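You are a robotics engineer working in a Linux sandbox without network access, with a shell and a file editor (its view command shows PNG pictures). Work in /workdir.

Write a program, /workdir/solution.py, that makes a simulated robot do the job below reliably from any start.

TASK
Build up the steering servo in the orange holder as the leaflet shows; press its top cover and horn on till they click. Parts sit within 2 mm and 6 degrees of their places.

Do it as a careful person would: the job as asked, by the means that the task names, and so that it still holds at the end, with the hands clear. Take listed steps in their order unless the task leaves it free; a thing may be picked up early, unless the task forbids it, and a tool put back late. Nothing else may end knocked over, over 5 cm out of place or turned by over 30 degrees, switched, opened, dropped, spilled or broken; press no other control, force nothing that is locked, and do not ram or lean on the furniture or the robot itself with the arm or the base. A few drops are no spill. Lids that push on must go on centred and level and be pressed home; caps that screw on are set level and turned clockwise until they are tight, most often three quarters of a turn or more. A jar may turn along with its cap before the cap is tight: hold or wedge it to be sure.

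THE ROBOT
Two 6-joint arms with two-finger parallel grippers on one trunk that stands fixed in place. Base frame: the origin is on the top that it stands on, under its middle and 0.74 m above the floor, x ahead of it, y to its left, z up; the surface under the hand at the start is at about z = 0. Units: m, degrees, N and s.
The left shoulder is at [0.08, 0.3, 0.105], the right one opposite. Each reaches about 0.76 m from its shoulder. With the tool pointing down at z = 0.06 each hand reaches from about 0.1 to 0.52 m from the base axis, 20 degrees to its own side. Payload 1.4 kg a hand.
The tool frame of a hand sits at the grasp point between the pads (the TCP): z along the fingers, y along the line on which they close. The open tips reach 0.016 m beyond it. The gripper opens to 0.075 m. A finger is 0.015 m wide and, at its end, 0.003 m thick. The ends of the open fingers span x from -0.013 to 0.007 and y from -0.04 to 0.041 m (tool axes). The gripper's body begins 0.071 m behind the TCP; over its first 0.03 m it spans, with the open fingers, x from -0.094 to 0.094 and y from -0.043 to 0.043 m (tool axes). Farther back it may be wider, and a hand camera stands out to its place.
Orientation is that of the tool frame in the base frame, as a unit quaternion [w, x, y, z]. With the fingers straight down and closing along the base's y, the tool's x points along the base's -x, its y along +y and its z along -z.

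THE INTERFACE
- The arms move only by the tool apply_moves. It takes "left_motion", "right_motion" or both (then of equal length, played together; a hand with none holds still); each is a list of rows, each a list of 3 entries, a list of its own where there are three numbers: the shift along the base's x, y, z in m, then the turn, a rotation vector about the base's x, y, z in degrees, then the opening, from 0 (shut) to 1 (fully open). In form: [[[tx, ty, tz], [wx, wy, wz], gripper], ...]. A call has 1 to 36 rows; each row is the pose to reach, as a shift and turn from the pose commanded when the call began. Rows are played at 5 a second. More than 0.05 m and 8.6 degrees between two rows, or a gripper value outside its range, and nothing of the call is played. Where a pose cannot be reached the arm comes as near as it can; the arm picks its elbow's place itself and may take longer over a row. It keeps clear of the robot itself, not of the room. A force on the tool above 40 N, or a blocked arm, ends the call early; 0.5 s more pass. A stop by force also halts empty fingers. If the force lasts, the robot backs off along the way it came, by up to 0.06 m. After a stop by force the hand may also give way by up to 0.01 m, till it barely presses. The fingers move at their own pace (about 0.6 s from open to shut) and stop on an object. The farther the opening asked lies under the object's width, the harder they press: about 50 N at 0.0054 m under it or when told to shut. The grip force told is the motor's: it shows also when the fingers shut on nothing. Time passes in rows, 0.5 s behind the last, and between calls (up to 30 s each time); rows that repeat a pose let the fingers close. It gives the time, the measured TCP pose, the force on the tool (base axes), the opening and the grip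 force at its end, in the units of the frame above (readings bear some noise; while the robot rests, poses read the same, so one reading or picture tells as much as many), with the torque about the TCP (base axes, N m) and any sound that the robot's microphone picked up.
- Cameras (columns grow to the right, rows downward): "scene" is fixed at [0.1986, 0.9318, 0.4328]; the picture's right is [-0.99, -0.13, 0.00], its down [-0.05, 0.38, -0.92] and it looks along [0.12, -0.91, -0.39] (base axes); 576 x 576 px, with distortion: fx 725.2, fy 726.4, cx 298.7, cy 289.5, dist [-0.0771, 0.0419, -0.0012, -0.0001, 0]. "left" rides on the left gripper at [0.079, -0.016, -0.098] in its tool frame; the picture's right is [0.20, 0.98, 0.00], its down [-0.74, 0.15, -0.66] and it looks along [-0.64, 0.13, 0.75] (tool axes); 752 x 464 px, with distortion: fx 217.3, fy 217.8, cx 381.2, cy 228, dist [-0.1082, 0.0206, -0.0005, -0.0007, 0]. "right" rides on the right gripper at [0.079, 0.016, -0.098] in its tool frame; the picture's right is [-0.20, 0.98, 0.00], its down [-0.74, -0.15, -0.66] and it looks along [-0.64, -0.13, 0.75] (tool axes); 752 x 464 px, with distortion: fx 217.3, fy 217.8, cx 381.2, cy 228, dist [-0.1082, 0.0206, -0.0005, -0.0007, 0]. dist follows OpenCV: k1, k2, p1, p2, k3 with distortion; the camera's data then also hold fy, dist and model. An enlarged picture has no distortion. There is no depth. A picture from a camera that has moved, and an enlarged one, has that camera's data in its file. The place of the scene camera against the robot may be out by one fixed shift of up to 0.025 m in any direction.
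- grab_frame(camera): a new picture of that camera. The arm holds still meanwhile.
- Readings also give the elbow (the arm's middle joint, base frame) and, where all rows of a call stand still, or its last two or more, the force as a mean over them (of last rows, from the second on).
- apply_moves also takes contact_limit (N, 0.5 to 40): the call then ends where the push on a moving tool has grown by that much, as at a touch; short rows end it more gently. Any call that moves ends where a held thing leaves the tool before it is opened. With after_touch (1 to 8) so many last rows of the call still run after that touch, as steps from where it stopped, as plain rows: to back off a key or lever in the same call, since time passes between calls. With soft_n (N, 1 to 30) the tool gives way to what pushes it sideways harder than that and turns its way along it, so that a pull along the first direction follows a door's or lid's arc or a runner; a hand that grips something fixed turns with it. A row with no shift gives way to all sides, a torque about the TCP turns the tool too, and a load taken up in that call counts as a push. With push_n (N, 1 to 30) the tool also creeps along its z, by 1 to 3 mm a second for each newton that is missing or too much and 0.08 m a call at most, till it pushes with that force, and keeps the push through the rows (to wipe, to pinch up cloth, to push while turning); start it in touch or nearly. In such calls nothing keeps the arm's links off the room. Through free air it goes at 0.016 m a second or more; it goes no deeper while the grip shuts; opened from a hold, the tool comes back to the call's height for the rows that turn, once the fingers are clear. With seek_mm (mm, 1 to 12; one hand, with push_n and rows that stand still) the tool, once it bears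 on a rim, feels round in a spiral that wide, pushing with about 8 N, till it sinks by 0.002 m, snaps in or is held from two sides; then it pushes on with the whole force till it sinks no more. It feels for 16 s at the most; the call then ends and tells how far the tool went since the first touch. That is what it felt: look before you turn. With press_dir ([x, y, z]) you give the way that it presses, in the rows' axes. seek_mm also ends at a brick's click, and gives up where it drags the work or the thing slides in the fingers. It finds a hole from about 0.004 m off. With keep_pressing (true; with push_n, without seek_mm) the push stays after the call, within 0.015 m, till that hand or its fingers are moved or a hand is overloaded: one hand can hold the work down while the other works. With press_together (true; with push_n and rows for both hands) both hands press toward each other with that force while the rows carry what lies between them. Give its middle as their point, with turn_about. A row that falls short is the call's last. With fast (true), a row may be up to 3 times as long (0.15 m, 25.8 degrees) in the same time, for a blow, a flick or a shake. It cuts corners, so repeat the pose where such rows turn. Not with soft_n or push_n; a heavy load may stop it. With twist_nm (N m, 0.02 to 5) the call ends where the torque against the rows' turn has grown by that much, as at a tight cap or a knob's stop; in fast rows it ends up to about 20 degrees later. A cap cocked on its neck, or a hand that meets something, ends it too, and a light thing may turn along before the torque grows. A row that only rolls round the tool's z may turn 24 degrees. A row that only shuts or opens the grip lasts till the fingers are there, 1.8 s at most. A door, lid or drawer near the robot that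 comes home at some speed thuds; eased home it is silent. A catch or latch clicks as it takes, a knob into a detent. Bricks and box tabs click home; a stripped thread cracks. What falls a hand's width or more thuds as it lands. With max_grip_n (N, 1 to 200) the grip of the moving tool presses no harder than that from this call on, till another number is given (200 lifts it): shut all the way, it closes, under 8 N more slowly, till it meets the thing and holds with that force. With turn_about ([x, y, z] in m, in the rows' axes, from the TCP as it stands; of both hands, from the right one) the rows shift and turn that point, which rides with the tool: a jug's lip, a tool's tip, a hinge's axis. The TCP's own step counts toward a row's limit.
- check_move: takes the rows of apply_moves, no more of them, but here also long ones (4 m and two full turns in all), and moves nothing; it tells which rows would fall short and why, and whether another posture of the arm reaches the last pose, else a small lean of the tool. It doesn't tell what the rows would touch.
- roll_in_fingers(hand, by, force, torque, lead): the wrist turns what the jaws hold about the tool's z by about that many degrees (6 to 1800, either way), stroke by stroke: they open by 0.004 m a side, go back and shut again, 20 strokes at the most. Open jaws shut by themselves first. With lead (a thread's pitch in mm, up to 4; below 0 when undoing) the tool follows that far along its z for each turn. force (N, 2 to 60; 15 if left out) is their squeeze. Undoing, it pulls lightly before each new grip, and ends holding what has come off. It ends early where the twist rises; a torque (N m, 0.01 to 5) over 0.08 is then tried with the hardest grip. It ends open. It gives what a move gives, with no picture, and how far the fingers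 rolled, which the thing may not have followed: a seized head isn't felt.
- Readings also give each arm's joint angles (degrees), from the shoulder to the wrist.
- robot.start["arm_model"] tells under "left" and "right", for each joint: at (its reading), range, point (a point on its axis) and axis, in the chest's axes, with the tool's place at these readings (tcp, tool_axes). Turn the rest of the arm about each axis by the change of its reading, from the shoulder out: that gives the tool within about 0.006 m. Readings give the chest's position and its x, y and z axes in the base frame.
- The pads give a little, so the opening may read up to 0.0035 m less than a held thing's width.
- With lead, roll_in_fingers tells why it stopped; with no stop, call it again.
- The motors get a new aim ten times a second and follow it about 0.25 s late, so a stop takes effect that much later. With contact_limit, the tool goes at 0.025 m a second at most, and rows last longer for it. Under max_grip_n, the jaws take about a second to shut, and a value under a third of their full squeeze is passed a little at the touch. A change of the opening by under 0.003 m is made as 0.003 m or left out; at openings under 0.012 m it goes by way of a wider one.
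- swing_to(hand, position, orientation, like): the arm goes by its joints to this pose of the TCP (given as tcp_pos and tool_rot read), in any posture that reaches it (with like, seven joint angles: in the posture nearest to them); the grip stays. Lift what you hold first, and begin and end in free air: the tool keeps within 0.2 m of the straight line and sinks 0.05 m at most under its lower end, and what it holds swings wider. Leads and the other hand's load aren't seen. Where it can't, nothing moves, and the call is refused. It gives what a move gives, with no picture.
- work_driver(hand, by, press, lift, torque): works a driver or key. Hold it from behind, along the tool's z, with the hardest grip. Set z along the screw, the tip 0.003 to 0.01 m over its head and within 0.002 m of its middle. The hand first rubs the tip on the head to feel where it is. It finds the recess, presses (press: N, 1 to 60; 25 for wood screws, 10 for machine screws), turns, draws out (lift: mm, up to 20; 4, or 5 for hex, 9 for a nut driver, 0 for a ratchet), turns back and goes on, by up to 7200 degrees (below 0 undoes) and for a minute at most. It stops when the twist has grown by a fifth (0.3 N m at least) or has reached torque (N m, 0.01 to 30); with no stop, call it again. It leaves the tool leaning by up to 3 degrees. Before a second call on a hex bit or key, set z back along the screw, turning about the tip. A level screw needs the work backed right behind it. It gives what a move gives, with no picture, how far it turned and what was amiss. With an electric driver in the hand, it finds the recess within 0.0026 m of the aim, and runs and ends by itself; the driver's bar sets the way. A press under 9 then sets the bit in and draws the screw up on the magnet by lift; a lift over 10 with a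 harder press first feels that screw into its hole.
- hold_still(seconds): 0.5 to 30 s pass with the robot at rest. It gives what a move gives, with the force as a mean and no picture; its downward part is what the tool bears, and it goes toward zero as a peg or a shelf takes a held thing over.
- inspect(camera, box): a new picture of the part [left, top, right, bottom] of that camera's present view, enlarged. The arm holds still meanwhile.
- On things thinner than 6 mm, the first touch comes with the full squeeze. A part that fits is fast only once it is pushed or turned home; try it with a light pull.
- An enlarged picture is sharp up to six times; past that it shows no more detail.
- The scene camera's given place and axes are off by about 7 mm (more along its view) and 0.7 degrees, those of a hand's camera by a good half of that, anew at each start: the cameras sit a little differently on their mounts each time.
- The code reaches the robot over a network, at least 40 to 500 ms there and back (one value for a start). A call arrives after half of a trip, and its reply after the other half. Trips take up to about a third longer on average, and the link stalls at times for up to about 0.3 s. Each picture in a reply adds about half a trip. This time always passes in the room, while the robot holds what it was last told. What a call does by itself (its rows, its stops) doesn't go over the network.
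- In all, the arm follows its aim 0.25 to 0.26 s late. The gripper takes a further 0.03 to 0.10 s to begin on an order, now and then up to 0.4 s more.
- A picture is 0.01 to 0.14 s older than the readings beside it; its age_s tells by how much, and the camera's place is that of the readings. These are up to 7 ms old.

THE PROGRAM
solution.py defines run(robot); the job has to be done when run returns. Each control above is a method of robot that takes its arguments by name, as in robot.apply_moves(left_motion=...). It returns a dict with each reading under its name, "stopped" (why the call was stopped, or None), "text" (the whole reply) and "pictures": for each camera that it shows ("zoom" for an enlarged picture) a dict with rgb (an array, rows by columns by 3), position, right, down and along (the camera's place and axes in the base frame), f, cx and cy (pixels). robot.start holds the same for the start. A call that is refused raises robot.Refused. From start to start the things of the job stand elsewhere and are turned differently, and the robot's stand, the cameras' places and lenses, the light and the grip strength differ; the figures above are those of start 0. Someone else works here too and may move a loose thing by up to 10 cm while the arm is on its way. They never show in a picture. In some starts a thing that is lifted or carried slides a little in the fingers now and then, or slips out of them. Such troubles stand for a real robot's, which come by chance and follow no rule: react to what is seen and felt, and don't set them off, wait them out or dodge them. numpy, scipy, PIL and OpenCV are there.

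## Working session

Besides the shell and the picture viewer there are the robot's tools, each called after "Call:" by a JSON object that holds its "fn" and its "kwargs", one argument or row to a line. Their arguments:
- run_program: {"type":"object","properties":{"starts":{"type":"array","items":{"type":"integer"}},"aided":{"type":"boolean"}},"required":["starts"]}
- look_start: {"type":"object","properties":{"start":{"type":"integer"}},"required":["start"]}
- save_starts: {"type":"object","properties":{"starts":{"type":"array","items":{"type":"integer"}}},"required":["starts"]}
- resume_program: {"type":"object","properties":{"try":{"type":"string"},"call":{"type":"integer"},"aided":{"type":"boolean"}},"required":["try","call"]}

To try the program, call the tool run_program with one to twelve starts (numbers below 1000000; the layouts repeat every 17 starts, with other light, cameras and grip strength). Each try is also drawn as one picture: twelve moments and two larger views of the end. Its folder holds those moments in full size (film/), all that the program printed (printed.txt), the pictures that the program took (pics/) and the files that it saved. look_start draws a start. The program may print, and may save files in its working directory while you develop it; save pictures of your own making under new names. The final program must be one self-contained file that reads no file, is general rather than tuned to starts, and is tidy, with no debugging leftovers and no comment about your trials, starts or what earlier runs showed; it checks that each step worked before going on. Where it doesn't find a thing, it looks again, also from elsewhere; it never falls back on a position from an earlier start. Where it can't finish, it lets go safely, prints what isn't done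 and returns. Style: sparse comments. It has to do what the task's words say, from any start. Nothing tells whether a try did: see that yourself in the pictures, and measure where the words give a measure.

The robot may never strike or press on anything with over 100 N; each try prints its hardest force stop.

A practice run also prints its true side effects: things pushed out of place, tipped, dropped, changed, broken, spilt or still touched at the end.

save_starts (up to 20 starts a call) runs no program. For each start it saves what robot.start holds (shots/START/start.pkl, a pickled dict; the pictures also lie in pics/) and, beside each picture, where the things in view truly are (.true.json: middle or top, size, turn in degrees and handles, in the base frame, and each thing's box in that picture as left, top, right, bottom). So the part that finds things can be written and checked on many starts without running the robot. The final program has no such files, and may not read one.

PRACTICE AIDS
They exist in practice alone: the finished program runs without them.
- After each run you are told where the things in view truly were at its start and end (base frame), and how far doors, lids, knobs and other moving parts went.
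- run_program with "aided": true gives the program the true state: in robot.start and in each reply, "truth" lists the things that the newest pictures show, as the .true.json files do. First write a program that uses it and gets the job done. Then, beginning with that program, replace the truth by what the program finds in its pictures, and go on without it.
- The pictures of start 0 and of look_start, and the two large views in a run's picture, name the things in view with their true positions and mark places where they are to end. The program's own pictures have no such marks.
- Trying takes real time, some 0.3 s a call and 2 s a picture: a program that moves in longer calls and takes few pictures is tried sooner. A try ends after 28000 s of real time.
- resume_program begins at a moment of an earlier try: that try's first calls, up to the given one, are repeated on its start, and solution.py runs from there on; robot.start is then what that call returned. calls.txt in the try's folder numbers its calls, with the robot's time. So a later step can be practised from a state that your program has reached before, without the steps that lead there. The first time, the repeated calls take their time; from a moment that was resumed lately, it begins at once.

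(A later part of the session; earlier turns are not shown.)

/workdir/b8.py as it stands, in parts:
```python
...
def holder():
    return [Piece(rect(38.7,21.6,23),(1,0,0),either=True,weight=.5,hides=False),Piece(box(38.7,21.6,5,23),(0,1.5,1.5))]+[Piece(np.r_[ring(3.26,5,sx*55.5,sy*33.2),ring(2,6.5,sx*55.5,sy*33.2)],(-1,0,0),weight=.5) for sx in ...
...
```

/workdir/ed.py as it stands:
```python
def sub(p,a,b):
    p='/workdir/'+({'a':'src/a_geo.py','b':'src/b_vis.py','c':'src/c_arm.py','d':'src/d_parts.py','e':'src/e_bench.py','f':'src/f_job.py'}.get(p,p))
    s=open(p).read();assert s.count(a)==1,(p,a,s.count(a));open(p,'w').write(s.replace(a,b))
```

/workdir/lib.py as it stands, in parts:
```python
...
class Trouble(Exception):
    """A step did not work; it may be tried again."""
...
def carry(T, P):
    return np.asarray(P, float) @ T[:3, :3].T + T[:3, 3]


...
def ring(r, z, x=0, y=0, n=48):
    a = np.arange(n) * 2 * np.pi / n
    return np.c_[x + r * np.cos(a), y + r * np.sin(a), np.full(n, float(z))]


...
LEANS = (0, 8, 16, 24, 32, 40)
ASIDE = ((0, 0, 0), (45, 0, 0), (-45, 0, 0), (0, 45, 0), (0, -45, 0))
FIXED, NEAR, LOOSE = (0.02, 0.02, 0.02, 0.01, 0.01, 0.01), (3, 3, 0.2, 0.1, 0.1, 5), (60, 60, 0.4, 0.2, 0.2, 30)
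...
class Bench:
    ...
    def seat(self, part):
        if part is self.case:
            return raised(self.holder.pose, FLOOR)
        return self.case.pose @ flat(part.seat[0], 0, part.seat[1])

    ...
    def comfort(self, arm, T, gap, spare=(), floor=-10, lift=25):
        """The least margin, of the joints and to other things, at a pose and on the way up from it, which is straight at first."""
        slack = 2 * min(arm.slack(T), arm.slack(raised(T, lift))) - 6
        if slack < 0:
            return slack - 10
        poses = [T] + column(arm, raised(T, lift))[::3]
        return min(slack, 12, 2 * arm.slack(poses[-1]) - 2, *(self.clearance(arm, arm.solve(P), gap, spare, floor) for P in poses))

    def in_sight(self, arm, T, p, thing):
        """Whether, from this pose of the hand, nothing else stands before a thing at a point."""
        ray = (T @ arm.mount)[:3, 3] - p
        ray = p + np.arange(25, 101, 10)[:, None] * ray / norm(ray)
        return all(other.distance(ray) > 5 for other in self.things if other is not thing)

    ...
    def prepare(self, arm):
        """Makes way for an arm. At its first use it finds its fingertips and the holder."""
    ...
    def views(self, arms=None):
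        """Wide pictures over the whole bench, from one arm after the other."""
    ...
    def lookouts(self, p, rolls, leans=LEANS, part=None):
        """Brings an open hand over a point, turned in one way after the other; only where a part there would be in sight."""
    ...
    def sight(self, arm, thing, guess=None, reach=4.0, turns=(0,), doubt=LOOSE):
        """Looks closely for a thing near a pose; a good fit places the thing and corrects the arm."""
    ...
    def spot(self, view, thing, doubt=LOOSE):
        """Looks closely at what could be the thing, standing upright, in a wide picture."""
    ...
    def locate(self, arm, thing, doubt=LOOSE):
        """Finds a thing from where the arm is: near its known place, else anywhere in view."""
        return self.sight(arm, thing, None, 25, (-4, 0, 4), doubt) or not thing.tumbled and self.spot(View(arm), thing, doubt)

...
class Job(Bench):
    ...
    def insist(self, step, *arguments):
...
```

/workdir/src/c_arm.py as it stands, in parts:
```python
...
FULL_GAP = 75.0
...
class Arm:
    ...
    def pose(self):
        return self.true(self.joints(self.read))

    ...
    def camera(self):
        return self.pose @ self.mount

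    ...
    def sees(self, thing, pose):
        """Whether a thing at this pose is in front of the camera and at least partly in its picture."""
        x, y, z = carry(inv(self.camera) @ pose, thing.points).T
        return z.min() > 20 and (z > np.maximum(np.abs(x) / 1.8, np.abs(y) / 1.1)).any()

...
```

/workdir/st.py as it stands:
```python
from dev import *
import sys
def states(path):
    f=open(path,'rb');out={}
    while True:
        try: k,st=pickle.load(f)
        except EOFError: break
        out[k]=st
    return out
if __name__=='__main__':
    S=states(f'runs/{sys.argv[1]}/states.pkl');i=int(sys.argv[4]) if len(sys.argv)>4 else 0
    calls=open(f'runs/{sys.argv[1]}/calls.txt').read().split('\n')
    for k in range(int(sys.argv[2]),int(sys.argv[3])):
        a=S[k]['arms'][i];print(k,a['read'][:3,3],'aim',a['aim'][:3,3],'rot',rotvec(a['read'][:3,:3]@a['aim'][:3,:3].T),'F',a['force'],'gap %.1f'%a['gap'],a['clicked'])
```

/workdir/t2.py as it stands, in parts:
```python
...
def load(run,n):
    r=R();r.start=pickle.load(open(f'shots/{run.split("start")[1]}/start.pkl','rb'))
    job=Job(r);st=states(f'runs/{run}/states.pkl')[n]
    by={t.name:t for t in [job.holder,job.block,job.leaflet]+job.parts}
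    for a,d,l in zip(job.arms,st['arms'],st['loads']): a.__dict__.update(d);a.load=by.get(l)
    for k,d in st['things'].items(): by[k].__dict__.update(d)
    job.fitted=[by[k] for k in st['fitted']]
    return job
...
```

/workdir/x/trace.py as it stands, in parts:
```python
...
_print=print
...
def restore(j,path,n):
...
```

```bash
cd /workdir && grep -v -E "peek|  r[0-9]|holder|peg block" runs/033_start35/log.txt | grep -A90 "q 0.72 m 34" | cut -c1-190 | head -90
```

```text
    examined [255.86  -2.32   7.01] -> [257.94   0.74   9.58] q 0.72 m 34 (257.9,0.7,7.6 yaw -0.3 tilt 0.2)
    comb True (257.9,0.7,7.6 yaw -0.3 tilt 0.0)
    TRUTH [([0.262, -0.033, 0.002], 0)]
== plan dust seal (257.9,0.7,7.6 yaw -0.3 tilt 0.0) 34.4 left [-56.52   0.  ] call 504
  l dust seal ok (250.0,-31.5,0.9 yaw -0.5 tilt 0.1) f170 q=0.94 n=74 [lip:0.72 rim:1.00]
== plan dust seal (249.4,-29.8,7.6 yaw -3.7 tilt 0.0) 34.2 left [-15.14   0.  ] call 507
  l dust seal ok (250.0,-32.6,1.5 yaw -7.9 tilt 0.0) f171 q=0.94 n=80 [lip:0.71 rim:1.00]
  l dust seal ok (248.5,-31.6,3.1 yaw -7.8 tilt 0.1) f172 q=0.95 n=113 [lip:0.73 rim:1.00]
  l dust seal ok (249.5,-31.7,4.9 yaw -7.9 tilt 0.1) f173 q=0.98 n=130 [lip:0.92 rim:1.00]
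  l dust seal ok (249.7,-31.8,5.7 yaw -8.1 tilt 0.0) f174 q=0.97 n=129 [lip:0.85 rim:1.00]
    took [ 1.7   0.01 15.6 ] gap 14.9 call 521
    >> call 523 ['stopped in row 8 (left hand): the held thing left the tool; the commanded pose is now the measured one'] [0.2709, 0.0248, 0.0987] 0.0
## the dust seal slipped out of the fingers
    combing [264.64  37.14   0.  ] call 526
    examined [238.43  19.7    2.8 ] -> [238.76  18.89   1.97] q 0.92 m 44 (238.8,18.9,-0.0 yaw -0.1 tilt 0.0)
    comb True (238.8,18.9,0.0 yaw -0.1 tilt 0.0)
    TRUTH [([0.25, 0.019, 0.002], 0)]
== plan dust seal (238.8,18.9,0.0 yaw -0.1 tilt 0.0) 34.3 left [-72.55   0.  ] call 550
  l dust seal ok (237.6,19.5,0.7 yaw 3.4 tilt 0.0) f179 q=0.94 n=80 [lip:0.71 rim:1.00]
  l dust seal ok (237.0,20.4,1.5 yaw 3.6 tilt 0.1) f180 q=0.96 n=118 [lip:0.78 rim:1.00]
  l dust seal ok (236.4,20.4,0.9 yaw 3.1 tilt 0.2) f181 q=0.97 n=132 [lip:0.87 rim:1.00]
  l dust seal ok (236.8,20.7,0.4 yaw 2.7 tilt 0.2) f182 q=0.98 n=135 [lip:0.93 rim:1.00]
  ! take the dust seal slipped out of the fingers f182 q=0.98 n=135 [lip:0.93 rim:1.00]
## the dust seal slipped out of the fingers
    combing [233.87  22.29   0.  ] call 566
    examined [234.76  20.55   3.06] -> [235.23  19.86   1.9 ] q 0.93 m 44 (235.2,19.9,-0.1 yaw -0.0 tilt 0.0)
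    comb True (235.2,19.9,0.0 yaw -0.0 tilt 0.0)
    TRUTH [([0.246, 0.019, 0.002], 0)]
== plan dust seal (235.2,19.9,0.0 yaw -0.0 tilt 0.0) 31.1 left [-117.97    8.  ] call 590
  l dust seal ok (236.5,20.2,0.5 yaw -0.4 tilt 0.0) f187 q=0.95 n=83 [lip:0.75 rim:1.00]
  l dust seal ok (234.6,20.0,2.5 yaw -0.2 tilt 0.3) f188 q=0.97 n=120 [lip:0.86 rim:1.00]
  l dust seal ok (234.2,20.9,0.8 yaw 0.6 tilt 0.3) f189 q=0.96 n=123 [lip:0.82 rim:0.99]
  l dust seal ok (234.2,20.8,0.0 yaw 0.7 tilt 0.2) f190 q=0.96 n=124 [lip:0.84 rim:0.99]
    took [ 2.01  0.   17.15] gap 13.9 call 604
    load [-0.01  1.08 20.43] change [-0.22 -2.68 -2.96 -8.14 -8.72  3.66] f192 q=0.92 n=85 [lip:0.71 rim:1.00] gap 13.9
    at [ 2.15  2.56 14.52] tilt 11.5 lag -1.4 f 0.5
    at [-1.89  1.39  2.08] tilt 0.6 lag 1.2 f 0.6
    at [-0.06  0.08  0.53] tilt 0.5 lag 1.5 f -0.5
    lower, call 613
    at [0.15 0.4  6.58] tilt 0.4 lag 2.9 f 1.7
    at [0.34 0.03 3.77] tilt 0.6 lag 5.8 f 2.9
    at [ 0.4  -0.91  2.6 ] tilt 0.6 lag 8.6 f 6.0
    load [ 2.38  0.49 13.34] change [  2.29   2.19   6.8  -27.2    7.45   3.3 ] f199 q=0.73 n=63 [lip:0.08 rim:1.00] gap 15.6
    lowered False
    load [ 1.87  0.49 14.04] change [-0.33 -0.05 -0.8   0.26  1.56  0.03] f200 q=0.71 n=61 [lip:0.05 rim:0.98] gap 15.6
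    at [-2.16  1.25  3.6 ] tilt 28.4 lag 1.4 f -0.5
    >> call 624 ['left hand out of reach, approached as far as the arm can: row 6 (row 6: joint 4 at its end (1 is at the shoulder); short by 0.006 m and 6.0 degrees)'] [0.3013, 0.0777, 0.10
## the left arm cannot get there
    load [ 0.99  0.2  14.03] change [ -0.71  -0.55  -0.24 -11.63  20.7    8.97] f203 q=0.89 n=103 [lip:0.82 rim:0.91] gap 15.6
    at [ 3.73  2.56 14.6 ] tilt 24.2 lag -1.6 f 0.0
    at [ 2.19 -1.3  -0.91] tilt 0.5 lag -1.4 f 0.3
    at [-0.24 -0.04 -1.3 ] tilt 0.1 lag -2.5 f 0.8
    lower, call 635
    at [-0.54 -0.19  8.26] tilt 0.2 lag 2.4 f 2.2
    load [ 1.12  0.13 13.75] change [-0.09 -0.06  0.29  0.56  0.54 -0.07] f208 q=0.93 n=103 [lip:0.77 rim:1.00] gap 15.6
    lowered True
  l dust seal ok (298.3,87.8,78.0 yaw 164.8 tilt 0.1) f210 q=0.71 n=74 [lip:0.31 rim:0.79]
  l dust seal ok (298.4,87.7,77.9 yaw 165.6 tilt 0.0) f212 q=0.74 n=70 [lip:0.27 rim:0.82]
  l dust seal ok (298.5,87.7,78.6 yaw 165.1 tilt 0.0) f214 q=0.71 n=63 [lip:0.28 rim:0.79]
  ! check_seat the dust seal is not down on its seat f214 q=0.71 n=63 [lip:0.28 rim:0.79]
## the dust seal is not down on its seat
    combing [297.63  88.04   0.  ] call 651
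  l dust seal ok (295.9,88.7,76.3 yaw -136.7 tilt 0.1) f216 q=0.88 n=74 [lip:0.79 rim:0.89]
    comb True (297.6,88.0,73.0 yaw -136.2 tilt 0.0)
    TRUTH [([0.307, 0.088, 0.075], 0)]
== plan horn (455.5,82.9,0.0 yaw 12.1 tilt 0.0) 33.9 left [61.23  0.  ] call 653
  l horn ok (456.1,91.2,-0.7 yaw 13.2 tilt 0.2) f217 q=0.90 n=188 [bore:1.00 disc:0.89 holes:0.89]
== plan horn (455.1,91.6,0.0 yaw 13.2 tilt 0.0) 34.0 left [47.18  0.  ] call 655
  l horn ok (455.5,91.9,-0.8 yaw 13.2 tilt 0.2) f218 q=0.89 n=187 [bore:1.00 disc:0.86 holes:0.90]
  l horn NO (456.7,88.0,-2.2 yaw 13.2 tilt 0.0) f219 q=0.00 n=0 [bore:0.00 disc:0.00 holes:0.00]
  l horn NO (459.2,88.3,-0.8 yaw 22.2 tilt 0.0) f220 q=0.00 n=0 [bore:0.00 disc:0.00 holes:0.00]
  ! take the horn is not where it was f220 q=0.00 n=0 [bore:0.00 disc:0.00 holes:0.00]
## the horn is not where it was
    combing [455.37  91.86   0.  ] call 662
    examined [521.57 134.74   4.37] -> [520.84 134.77   4.03] q 0.95 m 95 (520.8,134.8,-1.5 yaw 0.1 tilt 0.1)
    comb True (520.8,134.8,0.0 yaw 0.1 tilt 0.0)
    TRUTH [([0.527, 0.138, 0.006], 0)]
== plan horn (520.8,134.8,0.0 yaw 0.1 tilt 0.0) 31.0 left [-49.72  16.  ] call 680
  l horn ok (521.1,134.7,-1.4 yaw 8.5 tilt 0.2) f222 q=0.97 n=200 [bore:1.00 disc:0.92 holes:1.00]
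  l horn ok (520.0,135.4,-0.5 yaw 8.6 tilt 0.2) f223 q=0.98 n=261 [bore:1.00 disc:0.97 holes:0.98]
  l horn ok (519.4,135.0,0.4 yaw 8.4 tilt 0.3) f224 q=0.95 n=268 [bore:0.94 disc:0.94 holes:0.97]
  l horn ok (519.3,134.5,0.3 yaw 8.2 tilt 0.3) f225 q=0.95 n=268 [bore:0.94 disc:0.93 holes:0.99]
  l horn ok (519.2,134.7,0.3 yaw 8.3 tilt 0.3) f226 q=0.96 n=270 [bore:0.94 disc:0.95 holes:0.99]
  l horn ok (519.0,134.7,0.0 yaw 8.3 tilt 0.3) f227 q=0.94 n=263 [bore:0.89 disc:0.93 holes:0.99]
  l horn ok (519.1,133.7,0.4 yaw 8.2 tilt 0.2) f228 q=0.95 n=267 [bore:0.92 disc:0.94 holes:0.99]
  l horn ok (519.1,133.9,-0.3 yaw 8.2 tilt 0.1) f229 q=0.94 n=264 [bore:0.94 disc:0.92 holes:0.97]
    took [ 5.62 -0.06 23.13] gap 26.4 call 698
    load [ 3.75  0.3  22.01] change [ 1.08 -1.07  1.59 -0.05 -0.34  0.06] f231 q=0.92 n=211 [bore:0.89 disc:0.99 holes:0.86] gap 26.4
    at [-0.43  0.12 14.92] tilt 0.6 lag -5.0 f -0.9
    at [-1.   -0.89  3.5 ] tilt 0.0 lag -1.2 f 0.2
```

```bash
cd /workdir && grep -B22 -A1 "q 0.72 m 34" runs/033_start35/log.txt | cut -c1-170; grep "== survey" runs/033_start35/log.txt;  grep -B16 -A1 "q 0.74 m 60" runs/028_start40/log.txt | cut -c1-170
```

```text
      peek [487.15 184.22  15.32] -> [487.1  184.22  15.4 ] q 0.96 m 40 tilt 41
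    examined [487.03 182.64  14.55] -> [487.1  184.22  15.4 ] q 0.96 m 40 (488.1,185.1,13.9 yaw -56.7 tilt 41.0)
    comb True (488.1,185.1,17.2 yaw -56.7 tilt 41.0)
    TRUTH [([0.492, 0.184, 0.019], 41)]
== plan dust seal (488.1,185.1,17.2 yaw -56.7 tilt 41.0) -90.3 left [222.93 -12.  ] call 428
  l holder NO (322.6,101.4,10.2 yaw -132.4 tilt 0.0) f158 q=1.00 n=5 [plate:1.00]
  l peg block ok (487.3,247.8,-0.1 yaw -110.2 tilt 0.4) f159 q=1.00 n=210 [slab:1.00]
  l track ok (487.5,184.5,17.3 yaw -56.3 tilt 41.3) f160 q=0.90 n=36 [lip:0.62 rim:0.96]
  l track ok (486.7,184.2,17.4 yaw -56.1 tilt 41.5) f161 q=0.81 n=28 [lip:0.33 rim:0.92]
  l track ok (486.4,184.0,17.4 yaw -55.9 tilt 41.4) f162 q=0.86 n=29 [lip:0.43 rim:0.96]
  l track ok (486.1,184.3,17.3 yaw -55.8 tilt 41.4) f163 q=0.85 n=30 [lip:0.57 rim:0.92]
    took [ 2.22 -0.   13.  ] gap 12.5 call 444
  l holder ok (310.1,99.3,0.1 yaw -135.7 tilt 0.4) f164 q=0.98 n=281 [frame:1.00 plate:1.00 rim:0.62 screws:0.97]
    set down
  calibrate right True
    combing [250. -30.   0.] call 475
  r holder NO (295.9,125.4,28.1 yaw -135.0 tilt 0.4) f165 q=1.00 n=18 [frame:1.00 plate:1.00 rim:1.00]
      peek [250.  -2.   2.] -> [255.86  -2.32   7.01] q 0.94 m 41 tilt 0
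  r holder NO (306.3,136.9,13.3 yaw -134.3 tilt 0.7) f166 q=0.31 n=49 [frame:0.07 plate:0.53 rim:0.25 screws:0.22]
  r holder NO (322.1,115.4,27.9 yaw -139.2 tilt 1.0) f167 q=0.10 n=29 [frame:0.09 plate:0.11 rim:0.16 screws:0.00]
  r holder NO (327.1,124.8,-27.6 yaw -134.8 tilt 0.4) f168 q=0.13 n=42 [frame:0.06 plate:0.07 rim:0.24 screws:0.37]
      r169
    examined [255.86  -2.32   7.01] -> [257.94   0.74   9.58] q 0.72 m 34 (257.9,0.7,7.6 yaw -0.3 tilt 0.2)
    comb True (257.9,0.7,7.6 yaw -0.3 tilt 0.0)
== survey holder (309.0,99.2,0.0 yaw -135.9 tilt 0.0) peg block (482.8,243.7,0.0 yaw -110.3 tilt 0.0) leaflet (481.0,-99.0,0.0 yaw -133.0 tilt 0.0) case (352.2,301.4,0.0 yaw 68.8 tilt 0.0) top cover (165.2,120.9,-0.0 yaw -46.2 tilt 0.0) horn (455.5,82.9,0.0 yaw 12.1 tilt 0.0)
      peek [ 324.   -101.71   13.5 ] -> [ 330.64 -117.84   15.2 ] q 0.51 m 18 tilt 90
      peek [ 212.   -269.71   13.5 ] -> [ 225.95 -281.06   20.92] q 0.52 m 42 tilt 38
  calibrate right True
      r134
    examined [205.14 -17.2   11.22] -> [207.25   6.94   4.44] q 0.58 m 39 (202.3,18.5,9.3 yaw 24.2 tilt 111.1)
    comb False 
    TRUTH [([0.206, -0.015, 0.008], 110)]
    combing [184.    10.29   0.  ] call 511
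      peek [212.   -17.71  13.5 ] -> [206.12 -14.06  14.46] q 0.80 m 81 tilt 110
      peek [268.    10.29  13.5 ] -> [270.46  -0.55  21.88] q 0.81 m 27 tilt 142
      peek [268.   -17.71  13.5 ] -> [270.54  -6.52   7.91] q 0.73 m 19 tilt 140
      peek [352.   -45.71  13.5 ] -> [353.03 -59.33  25.32] q 0.63 m 53 tilt 90
      peek [352.   -73.71  13.5 ] -> [364.55 -70.26   7.47] q 0.64 m 53 tilt 90
      peek [380.   -17.71  13.5 ] -> [376.46 -25.37  20.11] q 0.50 m 47 tilt 91
      peek [380.   -45.71  13.5 ] -> [366.25 -36.53  20.22] q 0.56 m 42 tilt 91
      r135
    examined [206.12 -14.06  14.46] -> [204.21   8.61  12.56] q 0.74 m 60 (199.1,20.1,17.4 yaw 25.4 tilt 111.2)
    comb True (199.1,20.1,14.6 yaw 25.4 tilt 111.2)
```

```bash
cd /workdir && python3 - <<'E'
from ed import sub
sub('e','''        for view in () if arm.calibrated and arm.oriented else self.views([arm]):
            if arm.calibrated and (self.holder.pose is None or self.spot(view, self.holder, FIXED)):
                break
        if not arm.calibrated:
            raise Trouble(f'the {arm.side} camera cannot make out the fingertips')
        arm.oriented = True
''','''        for _ in () if arm.calibrated and (arm.oriented or arm.prepared) else self.views([arm]):
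            if arm.calibrated and (self.holder.pose is None or self.locate(arm, self.holder, FIXED)):
                break
        if not arm.calibrated:
            raise Trouble(f'the {arm.side} camera cannot make out the fingertips')
        arm.prepared = True
''')
sub('c','''        self.calibrated, self.oriented, self.clicked, self.load = False, False, False, None''','''        self.calibrated = self.oriented = self.prepared = self.clicked = False
        self.load = None''')
sub('e','''        return self.sight(arm, thing, None, 25, (-4, 0, 4), doubt) or not''','''        fit = self.sight(arm, thing, None, 25 if arm.oriented else 50, (-4, 0, 4), doubt)
        return fit or not''')
sub('c','''    def sees(self, thing, pose):
        """Whether a thing at this pose is in front of the camera and at least partly in its picture."""
        x, y, z = carry(inv(self.camera) @ pose, thing.points).T
        return z.min() > 20 and (z > np.maximum(np.abs(x) / 1.8, np.abs(y) / 1.1)).any()
''','''    def sees(self, T, P):
        """The share of these points that is in the picture at this pose of the hand; none if any is behind the camera."""
        x, y, z = carry(inv(T @ self.mount), P).T
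        return np.mean(z > np.maximum(np.abs(x) / 1.8, np.abs(y) / 1.1)) * (z.min() > 20)
''')
sub('e','''arm.sees(thing, guess)''','''arm.sees(arm.pose, carry(guess, thing.points))''')
sub('e','''            if thing.pose is not None and norm(thing.pose[:2, 3] - p[:2]) < reach and arm.sees(thing, thing.pose):
                self.locate(arm, thing, doubt)''','''            if thing.pose is not None and norm(thing.pose[:2, 3] - p[:2]) < reach and arm.sees(arm.pose, carry(thing.pose, thing.points)):
                self.locate(arm, thing, doubt)''')
sub('e','''                if self.comfort(arm, T, FULL_GAP, lift=0) > 2 and (not part or self.in_sight(arm, T, p, part)):
''','''                shown = arm.sees(T, p + ring(25, 0, n=8)) == 1 and (not part or self.in_sight(arm, T, p, part))
                if shown and self.comfort(arm, T, FULL_GAP, lift=0) > 2:
''')
sub('e','''ASIDE = ((0, 0, 0), (45, 0, 0), (-45, 0, 0), (0, 45, 0), (0, -45, 0))''','''ASIDE = ((0, 0, 0), (-45, 0, 0), (45, 0, 0), (0, 45, 0), (0, -45, 0), (-90, 0, 0))''')
sub('e','''            for arm, aside, lean in itertools.product(sorted(self.arms, key=lambda a: norm(a.base - p[:2])), ASIDE, leans):''',
'''            for arm, aside, lean in itertools.product(arms, ASIDE, leans):''')
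sub('e','''        for roll in rolls:
''','''        arms = sorted(self.arms, key=lambda arm: norm(arm.base - p[:2]) - 100 * arm.oriented)
        for roll in rolls:
''')
sub('e','''self.lookouts(p, (0, 80, -80), LEANS[2:], part)''','''self.lookouts(p, (0, 80, -80), LEANS[2:] + LEANS[:2], part)''')
sub('e','''        if not fit:
            return False
        seen = arm.camera @ fit.T
        ray = seen[:3, 3] - arm.camera[:3, 3]
        miss, ray = seen[:3, 3] - seat[:3, 3], ray / norm(ray)
        miss -= ray * (miss[:2] @ ray[:2]) / (ray[:2] @ ray[:2] + 0.05)
        if norm(miss[:2]) > 2 or miss[2] > 2.5:
            return False
''','''        if not fit or part is self.case and fit.quality < 0.75:
            return False
        seen = arm.camera @ fit.T
        ray = seen[:3, 3] - arm.camera[:3, 3]
        miss, ray = seen[:3, 3] - seat[:3, 3], ray / norm(ray)
        across = miss - ray * (miss[:2] @ ray[:2]) / (ray[:2] @ ray[:2] + 0.05)
        if norm(across[:2]) > 2 or across[2] > 2.5 or miss[2] > 1.5 + 100 / part.size:
            return False
''')
E
grep -n "oriented" src/*.py
cat > x/exp.py <<'E'
def run(robot):
    st=pickle.load(open('/workdir/shots/35/start.pkl','rb'));robot.start=st
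    job=Job(robot);restore(job,'/workdir/runs/033_start35/states.pkl',NN)
    job.prepare(job.arms[1]);_print(job.arms[1].error)
    job.insist(job.mount,job.parts[7])
E
grep -n "call" runs/033_start35/log.txt | grep -B2 -A1 "call 475"; python3 st.py 033_start35 462 470 1
```

```text
src/c_arm.py:46:        self.calibrated = self.oriented = self.prepared = self.clicked = False
src/e_bench.py:142:        for _ in () if arm.calibrated and (arm.oriented or arm.prepared) else self.views([arm]):
src/e_bench.py:164:        arms = sorted(self.arms, key=lambda arm: norm(arm.base - p[:2]) - 100 * arm.oriented)
src/e_bench.py:198:            arm.oriented |= thing is self.holder
src/e_bench.py:229:        fit = self.sight(arm, thing, None, 25 if arm.oriented else 50, (-4, 0, 4), doubt)
298:== plan dust seal (488.1,185.1,17.2 yaw -56.7 tilt 41.0) -90.3 left [222.93 -12.  ] call 428
305:    took [ 2.22 -0.   13.  ] gap 12.5 call 444
309:    combing [250. -30.   0.] call 475
319:== plan dust seal (257.9,0.7,7.6 yaw -0.3 tilt 0.0) 34.4 left [-56.52   0.  ] call 504
462 [ 233.8 -346.3  175.5] aim [ 233.87 -346.59  175.  ] rot [ 0.12 -0.08  0.36] F [ 0.  -0.6  0. ] gap 74.9 False
463 [ 233.8 -346.3  175.5] aim [ 233.87 -346.59  175.  ] rot [ 0.12 -0.08  0.36] F [ 0.  -0.6  0. ] gap 74.9 False
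464 [ 237.1 -268.4  175.3] aim [ 237.27 -268.74  175.  ] rot [ 0.09 -0.01 -0.44] F [-0.3  0.5  0.1] gap 74.9 False
465 [ 237.1 -268.4  175.3] aim [ 237.27 -268.74  175.  ] rot [ 0.09 -0.01 -0.44] F [-0.3  0.5  0.1] gap 74.9 False
466 [ 237.1 -268.4  175.3] aim [ 237.27 -268.74  175.  ] rot [ 0.09 -0.01 -0.44] F [-0.3  0.5  0.1] gap 74.9 False
467 [ 210.  -196.2  175.6] aim [ 207.45 -196.76  175.  ] rot [ 0.17 -0.17 -0.17] F [ 0.3 -0.2  0.9] gap 74.9 False
468 [ 210.  -196.2  175.6] aim [ 207.45 -196.76  175.  ] rot [ 0.17 -0.17 -0.17] F [ 0.3 -0.2  0.9] gap 74.9 False
469 [ 152.4 -142.7  176.5] aim [ 150.   -144.12  175.  ] rot [ 0.24 -0.05 -0.28] F [-0.3 -1.1  1.2] gap 74.9 False
```

```bash
cd /workdir && ls && wc -l src/*.py && ls runs | tail -30
```

```text
b1.py
b10.py
b11.py
b12.py
b13.py
b14.py
b2.py
b3.py
b4.py
b5.py
b6.py
b7.py
b8.py
b9.py
blockT.pkl
build.py
c1.py
c2.py
c3.py
dd.py
dev.py
ed.py
ev.py
explib.py
gaps.py
gearviews.pkl
kin.py
lf.py
lf2.py
lf3.py
lf4.py
lf5.py
lib.py
m1.py
obs.pkl
pics
probe.pkl
reach.py
rec.py
runs
shots
solution.py
src
src_v1
src_v2
src_v3
st.py
start0
t1.py
t2.py
t3.py
t4.py
t5.py
t6.py
t7.py
t8.py
t9.py
tr.py
util.py
v.py
vis.py
x
  111 src/a_geo.py
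  230 src/b_vis.py
  247 src/c_arm.py
  274 src/d_parts.py
  368 src/e_bench.py
  344 src/f_job.py
 1574 total
026_start27
026_start28
026_start31
026_start32
026_start33
027_start26
027_start27
028_start27
028_start34
028_start35
028_start36
028_start37
028_start38
028_start39
028_start40
028_start41
028_start42
030_start35
031_start35
032_start35
033_start34
033_start35
033_start36
033_start37
033_start38
033_start39
033_start40
033_start41
033_start42
033_start43
```

```bash
cd /workdir && cat src/a_geo.py src/b_vis.py
```

```text
"""Builds the steering servo in the orange holder. Lengths are in mm, angles in degrees."""
import collections
import copy
import itertools

import cv2
import numpy as np
from numpy.linalg import inv, norm
from scipy.ndimage import gaussian_filter1d
from scipy.spatial import ConvexHull
from scipy.spatial.transform import Rotation


class Trouble(Exception):
    """A step did not work; it may be tried again."""


# ---------------------------------------------------------------- geometry

def frame(R=None, p=(0, 0, 0)):
    T = np.eye(4)
    if R is not None:
        T[:3, :3] = R
    T[:3, 3] = p
    return T


def rot(v):
    return cv2.Rodrigues(np.radians(np.asarray(v, float)))[0]


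def rotvec(R):
    return Rotation.from_matrix(R).as_rotvec(degrees=True)


def flat(x, y, z=0, yaw=0):
    return frame(rot([0, 0, yaw]), (x, y, z))


def nudge(T, d):
    return T @ frame(rot(d[3:]), d[:3])


def twist(T):
    return np.r_[T[:3, 3], rotvec(T[:3, :3])]


def shifted(T, d):
    return frame(None, d) @ T


def raised(T, h):
    return shifted(T, (0, 0, h))


def carry(T, P):
    return np.asarray(P, float) @ T[:3, :3].T + T[:3, 3]


def heading(T):
    return np.degrees(np.arctan2(T[1, 0] - T[0, 1], T[0, 0] + T[1, 1]))


def tilt(T):
    return np.degrees(np.arccos(np.clip(T[2, 2], -1, 1)))


def level(T, z):
    return flat(T[0, 3], T[1, 3], z, heading(T))


def wrap(a, period=360):
    return (a + period / 2) % period - period / 2


def ring(r, z, x=0, y=0, n=48):
    a = np.arange(n) * 2 * np.pi / n
    return np.c_[x + r * np.cos(a), y + r * np.sin(a), np.full(n, float(z))]


def drum(r, z0, z1, x=0, y=0):
    return np.r_[ring(r, z0, x, y), ring(r, z1, x, y)]


def teeth(n, r, z):
    a = (np.arange(n)[:, None] + [-0.02, 0.15, 0.43, 0.6]).ravel() * 2 * np.pi / n
    radii = np.tile([r - 0.6, r + 0.58, r + 0.58, r - 0.6], n)
    return np.c_[radii * np.cos(a), radii * np.sin(a), np.full(4 * n, float(z))]


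def grid(xs, ys, zs):
    return np.array(list(itertools.product(xs, ys, zs)), float)


def rect(a, b, z, r=0.01, x=0):
    t = np.radians(np.linspace(0, 90, 5))
    return np.concatenate([
        np.c_[x + sx * (a - r) + r * np.cos(t + k * np.pi / 2), sy * (b - r) + r * np.sin(t + k * np.pi / 2), [z] * 5]
        for k, (sx, sy) in enumerate(((1, 1), (-1, 1), (-1, -1), (1, -1)))])


def box(a, b, z0, z1, r=0.01, top=0.0, bottom=0.0, x=0):
    """A box with half sides a and b, rounded at its upright, top and bottom edges."""
    layers = []
    for z, bevel, inward in ((z0, bottom, 1), (z1, top, -1)):
        for u in np.radians([0, 22, 45, 68, 90] if bevel else [0]):
            inset = bevel * (1 - np.cos(u))
            layers.append(rect(a - inset, b - inset, z + inward * bevel * (1 - np.sin(u)), max(r - inset, 0.01), x))
    return np.concatenate(layers)


# ---------------------------------------------------------------- fitting outlines to pictures

class Shot:
    """A picture, split into brightness, red-green and green-blue."""

    def __init__(self, pic):
        self.rgb = pic['rgb']
        self.h, self.w = self.rgb.shape[:2]
        self.f = np.array([pic['f'], pic.get('fy', pic['f'])])
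        self.c = np.array([pic['cx'], pic['cy']])
        self.dist = pic.get('dist')
        self.told = frame(np.array([pic['right'], pic['down'], pic['along']]).T, np.array(pic['position']) * 1e3)
        r, g, b = cv2.split(cv2.GaussianBlur(self.rgb.astype(np.float32), (0, 0), 0.7))
        s = r + g + b + 30
        self.ch = np.dstack([np.log(s), (r - g) / s, (g - b) / s])
        self.hidden = []

    def shrunk(self, k):
        small = copy.copy(self)
        small.rgb = cv2.resize(self.rgb, None, fx=k, fy=k, interpolation=cv2.INTER_AREA)
        small.h, small.w = small.rgb.shape[:2]
        small.f, small.c, small.hidden = self.f * k, (self.c + 0.5) * k - 0.5, [poly * k for poly in self.hidden]
        small.ch = cv2.resize(self.ch, None, fx=k, fy=k, interpolation=cv2.INTER_AREA)
        return small

    def project(self, T, P):
        C = carry(T, P)
        x = C[..., :2] / np.maximum(C[..., 2:], 1.0)
        if self.dist is not None:
            k1, k2, p1, p2, _ = self.dist
            r2 = np.minimum((x * x).sum(-1, keepdims=True), 6)
            x = x * (1 + k1 * r2 + k2 * r2 * r2) + 2 * x[..., :1] * x[..., 1:] * [p1, p2] + (r2 + 2 * x * x) * [p2, p1]
        return x * self.f + self.c

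    def ground(self, camera, uv, z):
        """Where the rays through these pixels meet the level z."""
        x = (np.reshape(uv, (-1, 2)) - self.c) / self.f
        if self.dist is not None:
            seen = x.copy()
            for _ in range(12):
                r2 = np.minimum((x * x).sum(-1, keepdims=True), 6)
                x = seen / (1 + self.dist[0] * r2 + self.dist[1] * r2 * r2)
        d = np.c_[x, np.ones(len(x))] @ camera[:3, :3].T
        return camera[:3, 3] + d * (z - camera[2, 3]) / np.minimum(d[:, 2:], -1e-3)

    def hull(self, T, P):
        uv = self.project(T, P)
        i = cv2.convexHull(np.clip(uv, -2e4, 2e4).astype(np.float32), returnPoints=False).ravel()
        return i, uv[i]

    def shows(self, uv, hidden=None, margin=3):
        ok = (uv > 4).all(1) & (uv < [self.w - 5, self.h - 5]).all(1)
        for poly in self.hidden if hidden is None else hidden:
            e = np.roll(poly, -1, 0) - poly
            n = np.c_[e[:, 1], -e[:, 0]] / (norm(e, axis=1)[:, None] + 1e-9)
            ok &= (uv @ n.T - (n * poly).sum(1)).max(1) > margin
        return ok

    def colours(self):
        """Maps of the plain colours, judged against the green mat; 0.5 where the view is blocked."""
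        rgb = cv2.GaussianBlur(self.rgb.astype(np.float32), (0, 0), 0.8) + 1
        r, g, b = cv2.split(rgb)
        green = (g > 1.12 * r) & (g > b) & (g > 25)
        mat = np.median(rgb[green] if green.mean() > 0.02 else rgb.reshape(-1, 3), 0)
        h, s, v = cv2.split(cv2.cvtColor(rgb * np.float32([0.77, 1, 0.84] / mat), cv2.COLOR_RGB2HSV))
        mat = (h > 95) & (h < 175) & (s > 0.1) & (s < 0.42)
        maps = dict(mat=mat, other=~mat, pale=~mat & (s < 0.22) & (v > 1.3), grey=~mat & (s < 0.3) & (v > 0.6),
                    dark=~mat & (v < 0.7) & (s < 0.45), red=((h < 14) | (h > 340)) & (s > 0.45),
                    orange=(h > 14) & (h < 34) & (s > 0.55), brass=(h > 34) & (h < 60) & (s > 0.5),
                    green=(h > 110) & (h < 165) & (s > 0.42), blue=(h > 195) & (h < 245) & (s > 0.45))
        blocked = np.ones((self.h, self.w), np.uint8)
        blocked[1:-1, 1:-1] = 0
        for poly in self.hidden:
            cv2.fillConvexPoly(blocked, np.int32(np.clip(poly, -2e4, 2e4)), 1)
        return {name: np.where(blocked, 0.5, m).astype(np.float32) for name, m in maps.items()}


def sample(image, uv):
    g = np.float32(uv).reshape(len(uv), -1, 2)
    v = cv2.remap(image, g[..., 0], g[..., 1], cv2.INTER_LINEAR, borderMode=cv2.BORDER_REPLICATE)
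    return v.reshape(uv.shape[:-1] + image.shape[2:])


class Piece:
    """A convex solid, a mark on the top (face 1) or underside (face -1), or a toothed loop. A model lists them from the top down.

    cue weighs the picture's channels so that their sum is higher inside the outline than outside.
    The sides of a glossy box lose their colour when they are seen nearly edge on.
    """

    def __init__(self, P, cue=None, name='', either=False, face=0, loop=False, glossy=False, weight=1.0, above=-1e3):
        self.P, self.cue, self.name, self.above = np.asarray(P, float), cue, name, above
        self.either, self.face, self.loop, self.glossy, self.weight = either, face, loop, glossy, weight

    def but(self, **changes):
        other = copy.copy(self)
        vars(other).update(changes)
        return other


def middle(model):
    return np.mean([piece.P.mean(0) for piece in model if piece.cue], 0)


def outline(shot, T, model, step=5):
    """Points and outward normals along the visible outlines of a model."""
    hidden, edges, eye = list(shot.hidden), [], inv(T)[:3, 3]
    for piece in model if eye[2] > 0 else model[::-1]:
        i, cover = shot.hull(T, piece.P)
        if len(i) < 3 or piece.face and piece.face * (eye[2] - piece.P[0, 2]) < 0.15 * norm(eye):
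            continue
        if piece.cue is not None:
            P = piece.P if piece.loop else piece.P[i]
            poly = shot.project(T, P)
            e = np.roll(poly, -1, 0) - poly
            length = norm(e, axis=1)
            run = np.r_[0, np.cumsum(length)]
            if piece.loop:
                s = run[:-1] + length / 2
            else:
                n = int(np.clip(run[-1] / step, 12, 500))
                s = (np.arange(n) + 0.5) * run[-1] / n
            j = np.searchsorted(run, s) - 1
            t = ((s - run[j]) / length[j])[:, None]
            X = P[j] * (1 - t) + np.roll(P, -1, 0)[j] * t
            uv, N = shot.project(T, X), np.c_[e[j, 1], -e[j, 0]] / length[j, None]
            ok = shot.shows(uv, hidden) & (X[:, 2] > piece.above)
            if piece.glossy:
                slant = (eye - X) * np.sign(X) / norm(eye - X, axis=1)[:, None]
                ok &= ~((np.abs(X) > piece.P.max(0) - 1.2) & (slant > 0.005) & (slant < 0.2))[:, :2].any(1)
            if ok.any():
                edges.append(dict(piece=piece, X=X[ok], uv=uv[ok], N=N[ok]))
        if not piece.face:
            hidden.append(cover)
    return edges


def seek_edges(shot, T, model, reach):
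    edges = outline(shot, T, model)
    across, off = np.arange(-reach - 3, reach + 4), np.arange(-reach, reach + 1)
    for edge in edges:
        piece, N = edge['piece'], edge['N']
        along = np.arange(-1, 2) if piece.loop else np.arange(-2, 3)
        grid = (edge['uv'][:, None, None] + (N[:, ::-1] * [-1, 1])[:, None, None] * along[:, None, None]
                + N[:, None, None] * across[:, None])
        profile = sample(shot.ch, grid).mean(1) @ np.float32(piece.cue)
        d = -gaussian_filter1d(profile, 1.0, axis=1, order=1)[:, 2:-2]
        d = np.abs(d) if piece.either else d
        mid = d[:, 1:-1]
        peak = (mid >= d[:, :-2]) & (mid > d[:, 2:]) & (mid > 0)
        score = np.sqrt(mid * peak) * np.exp(-0.5 * (off / (0.8 * reach)) ** 2)
        j, rows = score.argmax(1), np.arange(len(d))
        a, b, c = d[rows, j], d[rows, j + 1], d[rows, j + 2]
        edge['off'] = off[j] + np.clip(0.5 * (a - c) / np.minimum(a - 2 * b + c, -1e-9), -0.5, 0.5)
        edge['w'] = np.clip((b - 0.008) / 0.03, 0, 1) * peak[rows, j] * piece.weight
    return edges


class Fit:
    """The pose T of a model before the camera, pulled onto the picture's edges."""

    def __init__(self, shot, T, model, sigma, reaches=(12, 8, 5, 3, 2), prior=None):
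        prior = T if prior is None else prior
        stiff = np.array(sigma, float) ** -2
        self.shot, self.T, self.quality, self.count, self.merit, self.share = shot, T, 0.0, 0, 0.0, {}
        for reach in reaches:
            edges = seek_edges(shot, T, model, reach)
            if not edges:
                return
            X, N, uv, off, strength = (np.concatenate([e[k] for e in edges]) for k in ('X', 'N', 'uv', 'off', 'w'))
            J = np.array([((shot.project(nudge(T, d), X) - uv) * N).sum(1) for d in np.eye(6) * 0.01]).T / 0.01
            drift, x = twist(inv(prior) @ T), np.zeros(6)
            for c in np.geomspace(reach, max(reach / 4, 0.7), 6):
                w = strength / (1 + ((off - J @ x) / c) ** 2) ** 2 / (2 * c) ** 2
                H = J.T @ (J * w[:, None]) + np.diag(stiff)
                x = np.linalg.solve(H, J.T @ (w * off) - drift * stiff)
            T = nudge(T, x)
        good = (np.abs(off - J @ x) < 1.2) & (strength > 0.1)
        names = np.array([e['piece'].name for e in edges for _ in e['X']])
        weights = np.array([e['piece'].weight for e in edges for _ in e['X']])
        self.T, self.cov, self.quality, self.count = T, inv(H), np.average(good, weights=weights), good.sum()
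        self.merit = good @ weights * self.quality
        self.share = {name: good[names == name].mean() for name in set(names.tolist())}


def slide(shot, poses, model, reach, steps=14):
    """Each pose shifted across the picture, by up to reach pixels, to where it fits best, with its score."""
    k = max(1.0, reach / steps)
    blurred = cv2.GaussianBlur(shot.ch, (0, 0), 0.7 * k)
    gx, gy = (cv2.Sobel(blurred, cv2.CV_32F, *a) * k / 8 for a in ((1, 0), (0, 1)))
    s = np.arange(-reach, reach + 0.1, k)
    shifts = np.stack(np.meshgrid(s, s), -1).reshape(-1, 2)
    slopes = {p.cue: np.dstack([gx @ np.float32(p.cue), gy @ np.float32(p.cue)]) for p in model if p.cue}
    slid = []
    for T in poses:
        total, n = np.zeros(len(shifts)), 15.0
        for edge in outline(shot, T, model, 4 * k):
            piece, N = edge['piece'], np.float32(edge['N'])
            g = sample(slopes[piece.cue], np.float32(edge['uv'])[:, None] + np.float32(shifts))
            d = -g[..., 0] * N[:, :1] - g[..., 1] * N[:, 1:]
            d = (np.abs(d) if piece.either else d) - 0.5 * np.abs(g[..., 0] * N[:, 1:] - g[..., 1] * N[:, :1])
            total += np.tanh(np.maximum(d, 0) / 0.05).sum(0) * piece.weight
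            n += len(N) * piece.weight
        j = total.argmax()
        depth = carry(T, middle(model))[2]
        slid.append((total[j] / n, shifted(T, np.r_[shifts[j] / shot.f * depth, 0])))
    return slid


def foremost(slid, n):
    return [T for _, T in sorted(slid, key=lambda s: -s[0])[:n]]


def match(shot, poses, model, reach, turns=(0,), slant=1.0):
    """The best fit of a model within reach of one of the poses, turned by one of these angles and tipped by about slant."""
    if reach >= 10 and any(piece.loop for piece in model):
        toothless = [p.but(P=p.P * [0.97, 0.97, 1], loop=False) if p.loop else p for p in model]
        T = match(shot, poses, toothless, reach, (0,), slant).T
        poses, reach = [shifted(T, carry(T, middle(model)) * d) for d in (0, -0.025, 0.025, -0.05, 0.05)], 3
    ray = carry(poses[0], middle(model))
    depths = (0, -0.04, 0.04, -0.08, 0.08)[:1 if reach < 10 else 3 if slant < 2 else 5]
    tries = [shifted(T, ray * d) @ flat(0, 0, 0, a) for T in poses for a in turns for d in depths]
    pixels = reach * shot.f[0] / ray[2]
    first = int(np.clip(pixels / 7, 3, 12))
    sigma = (reach, reach, reach, slant, slant, 6)
    fits = [Fit(shot, T, model, sigma, sorted({first, (first + 3) // 2, 3}, reverse=True) + [2, 2])
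            for T in foremost(slide(shot, tries, model, pixels), 4 if len(poses) == 1 else 8)]
    return max(fits, key=lambda f: f.count * f.quality)
```

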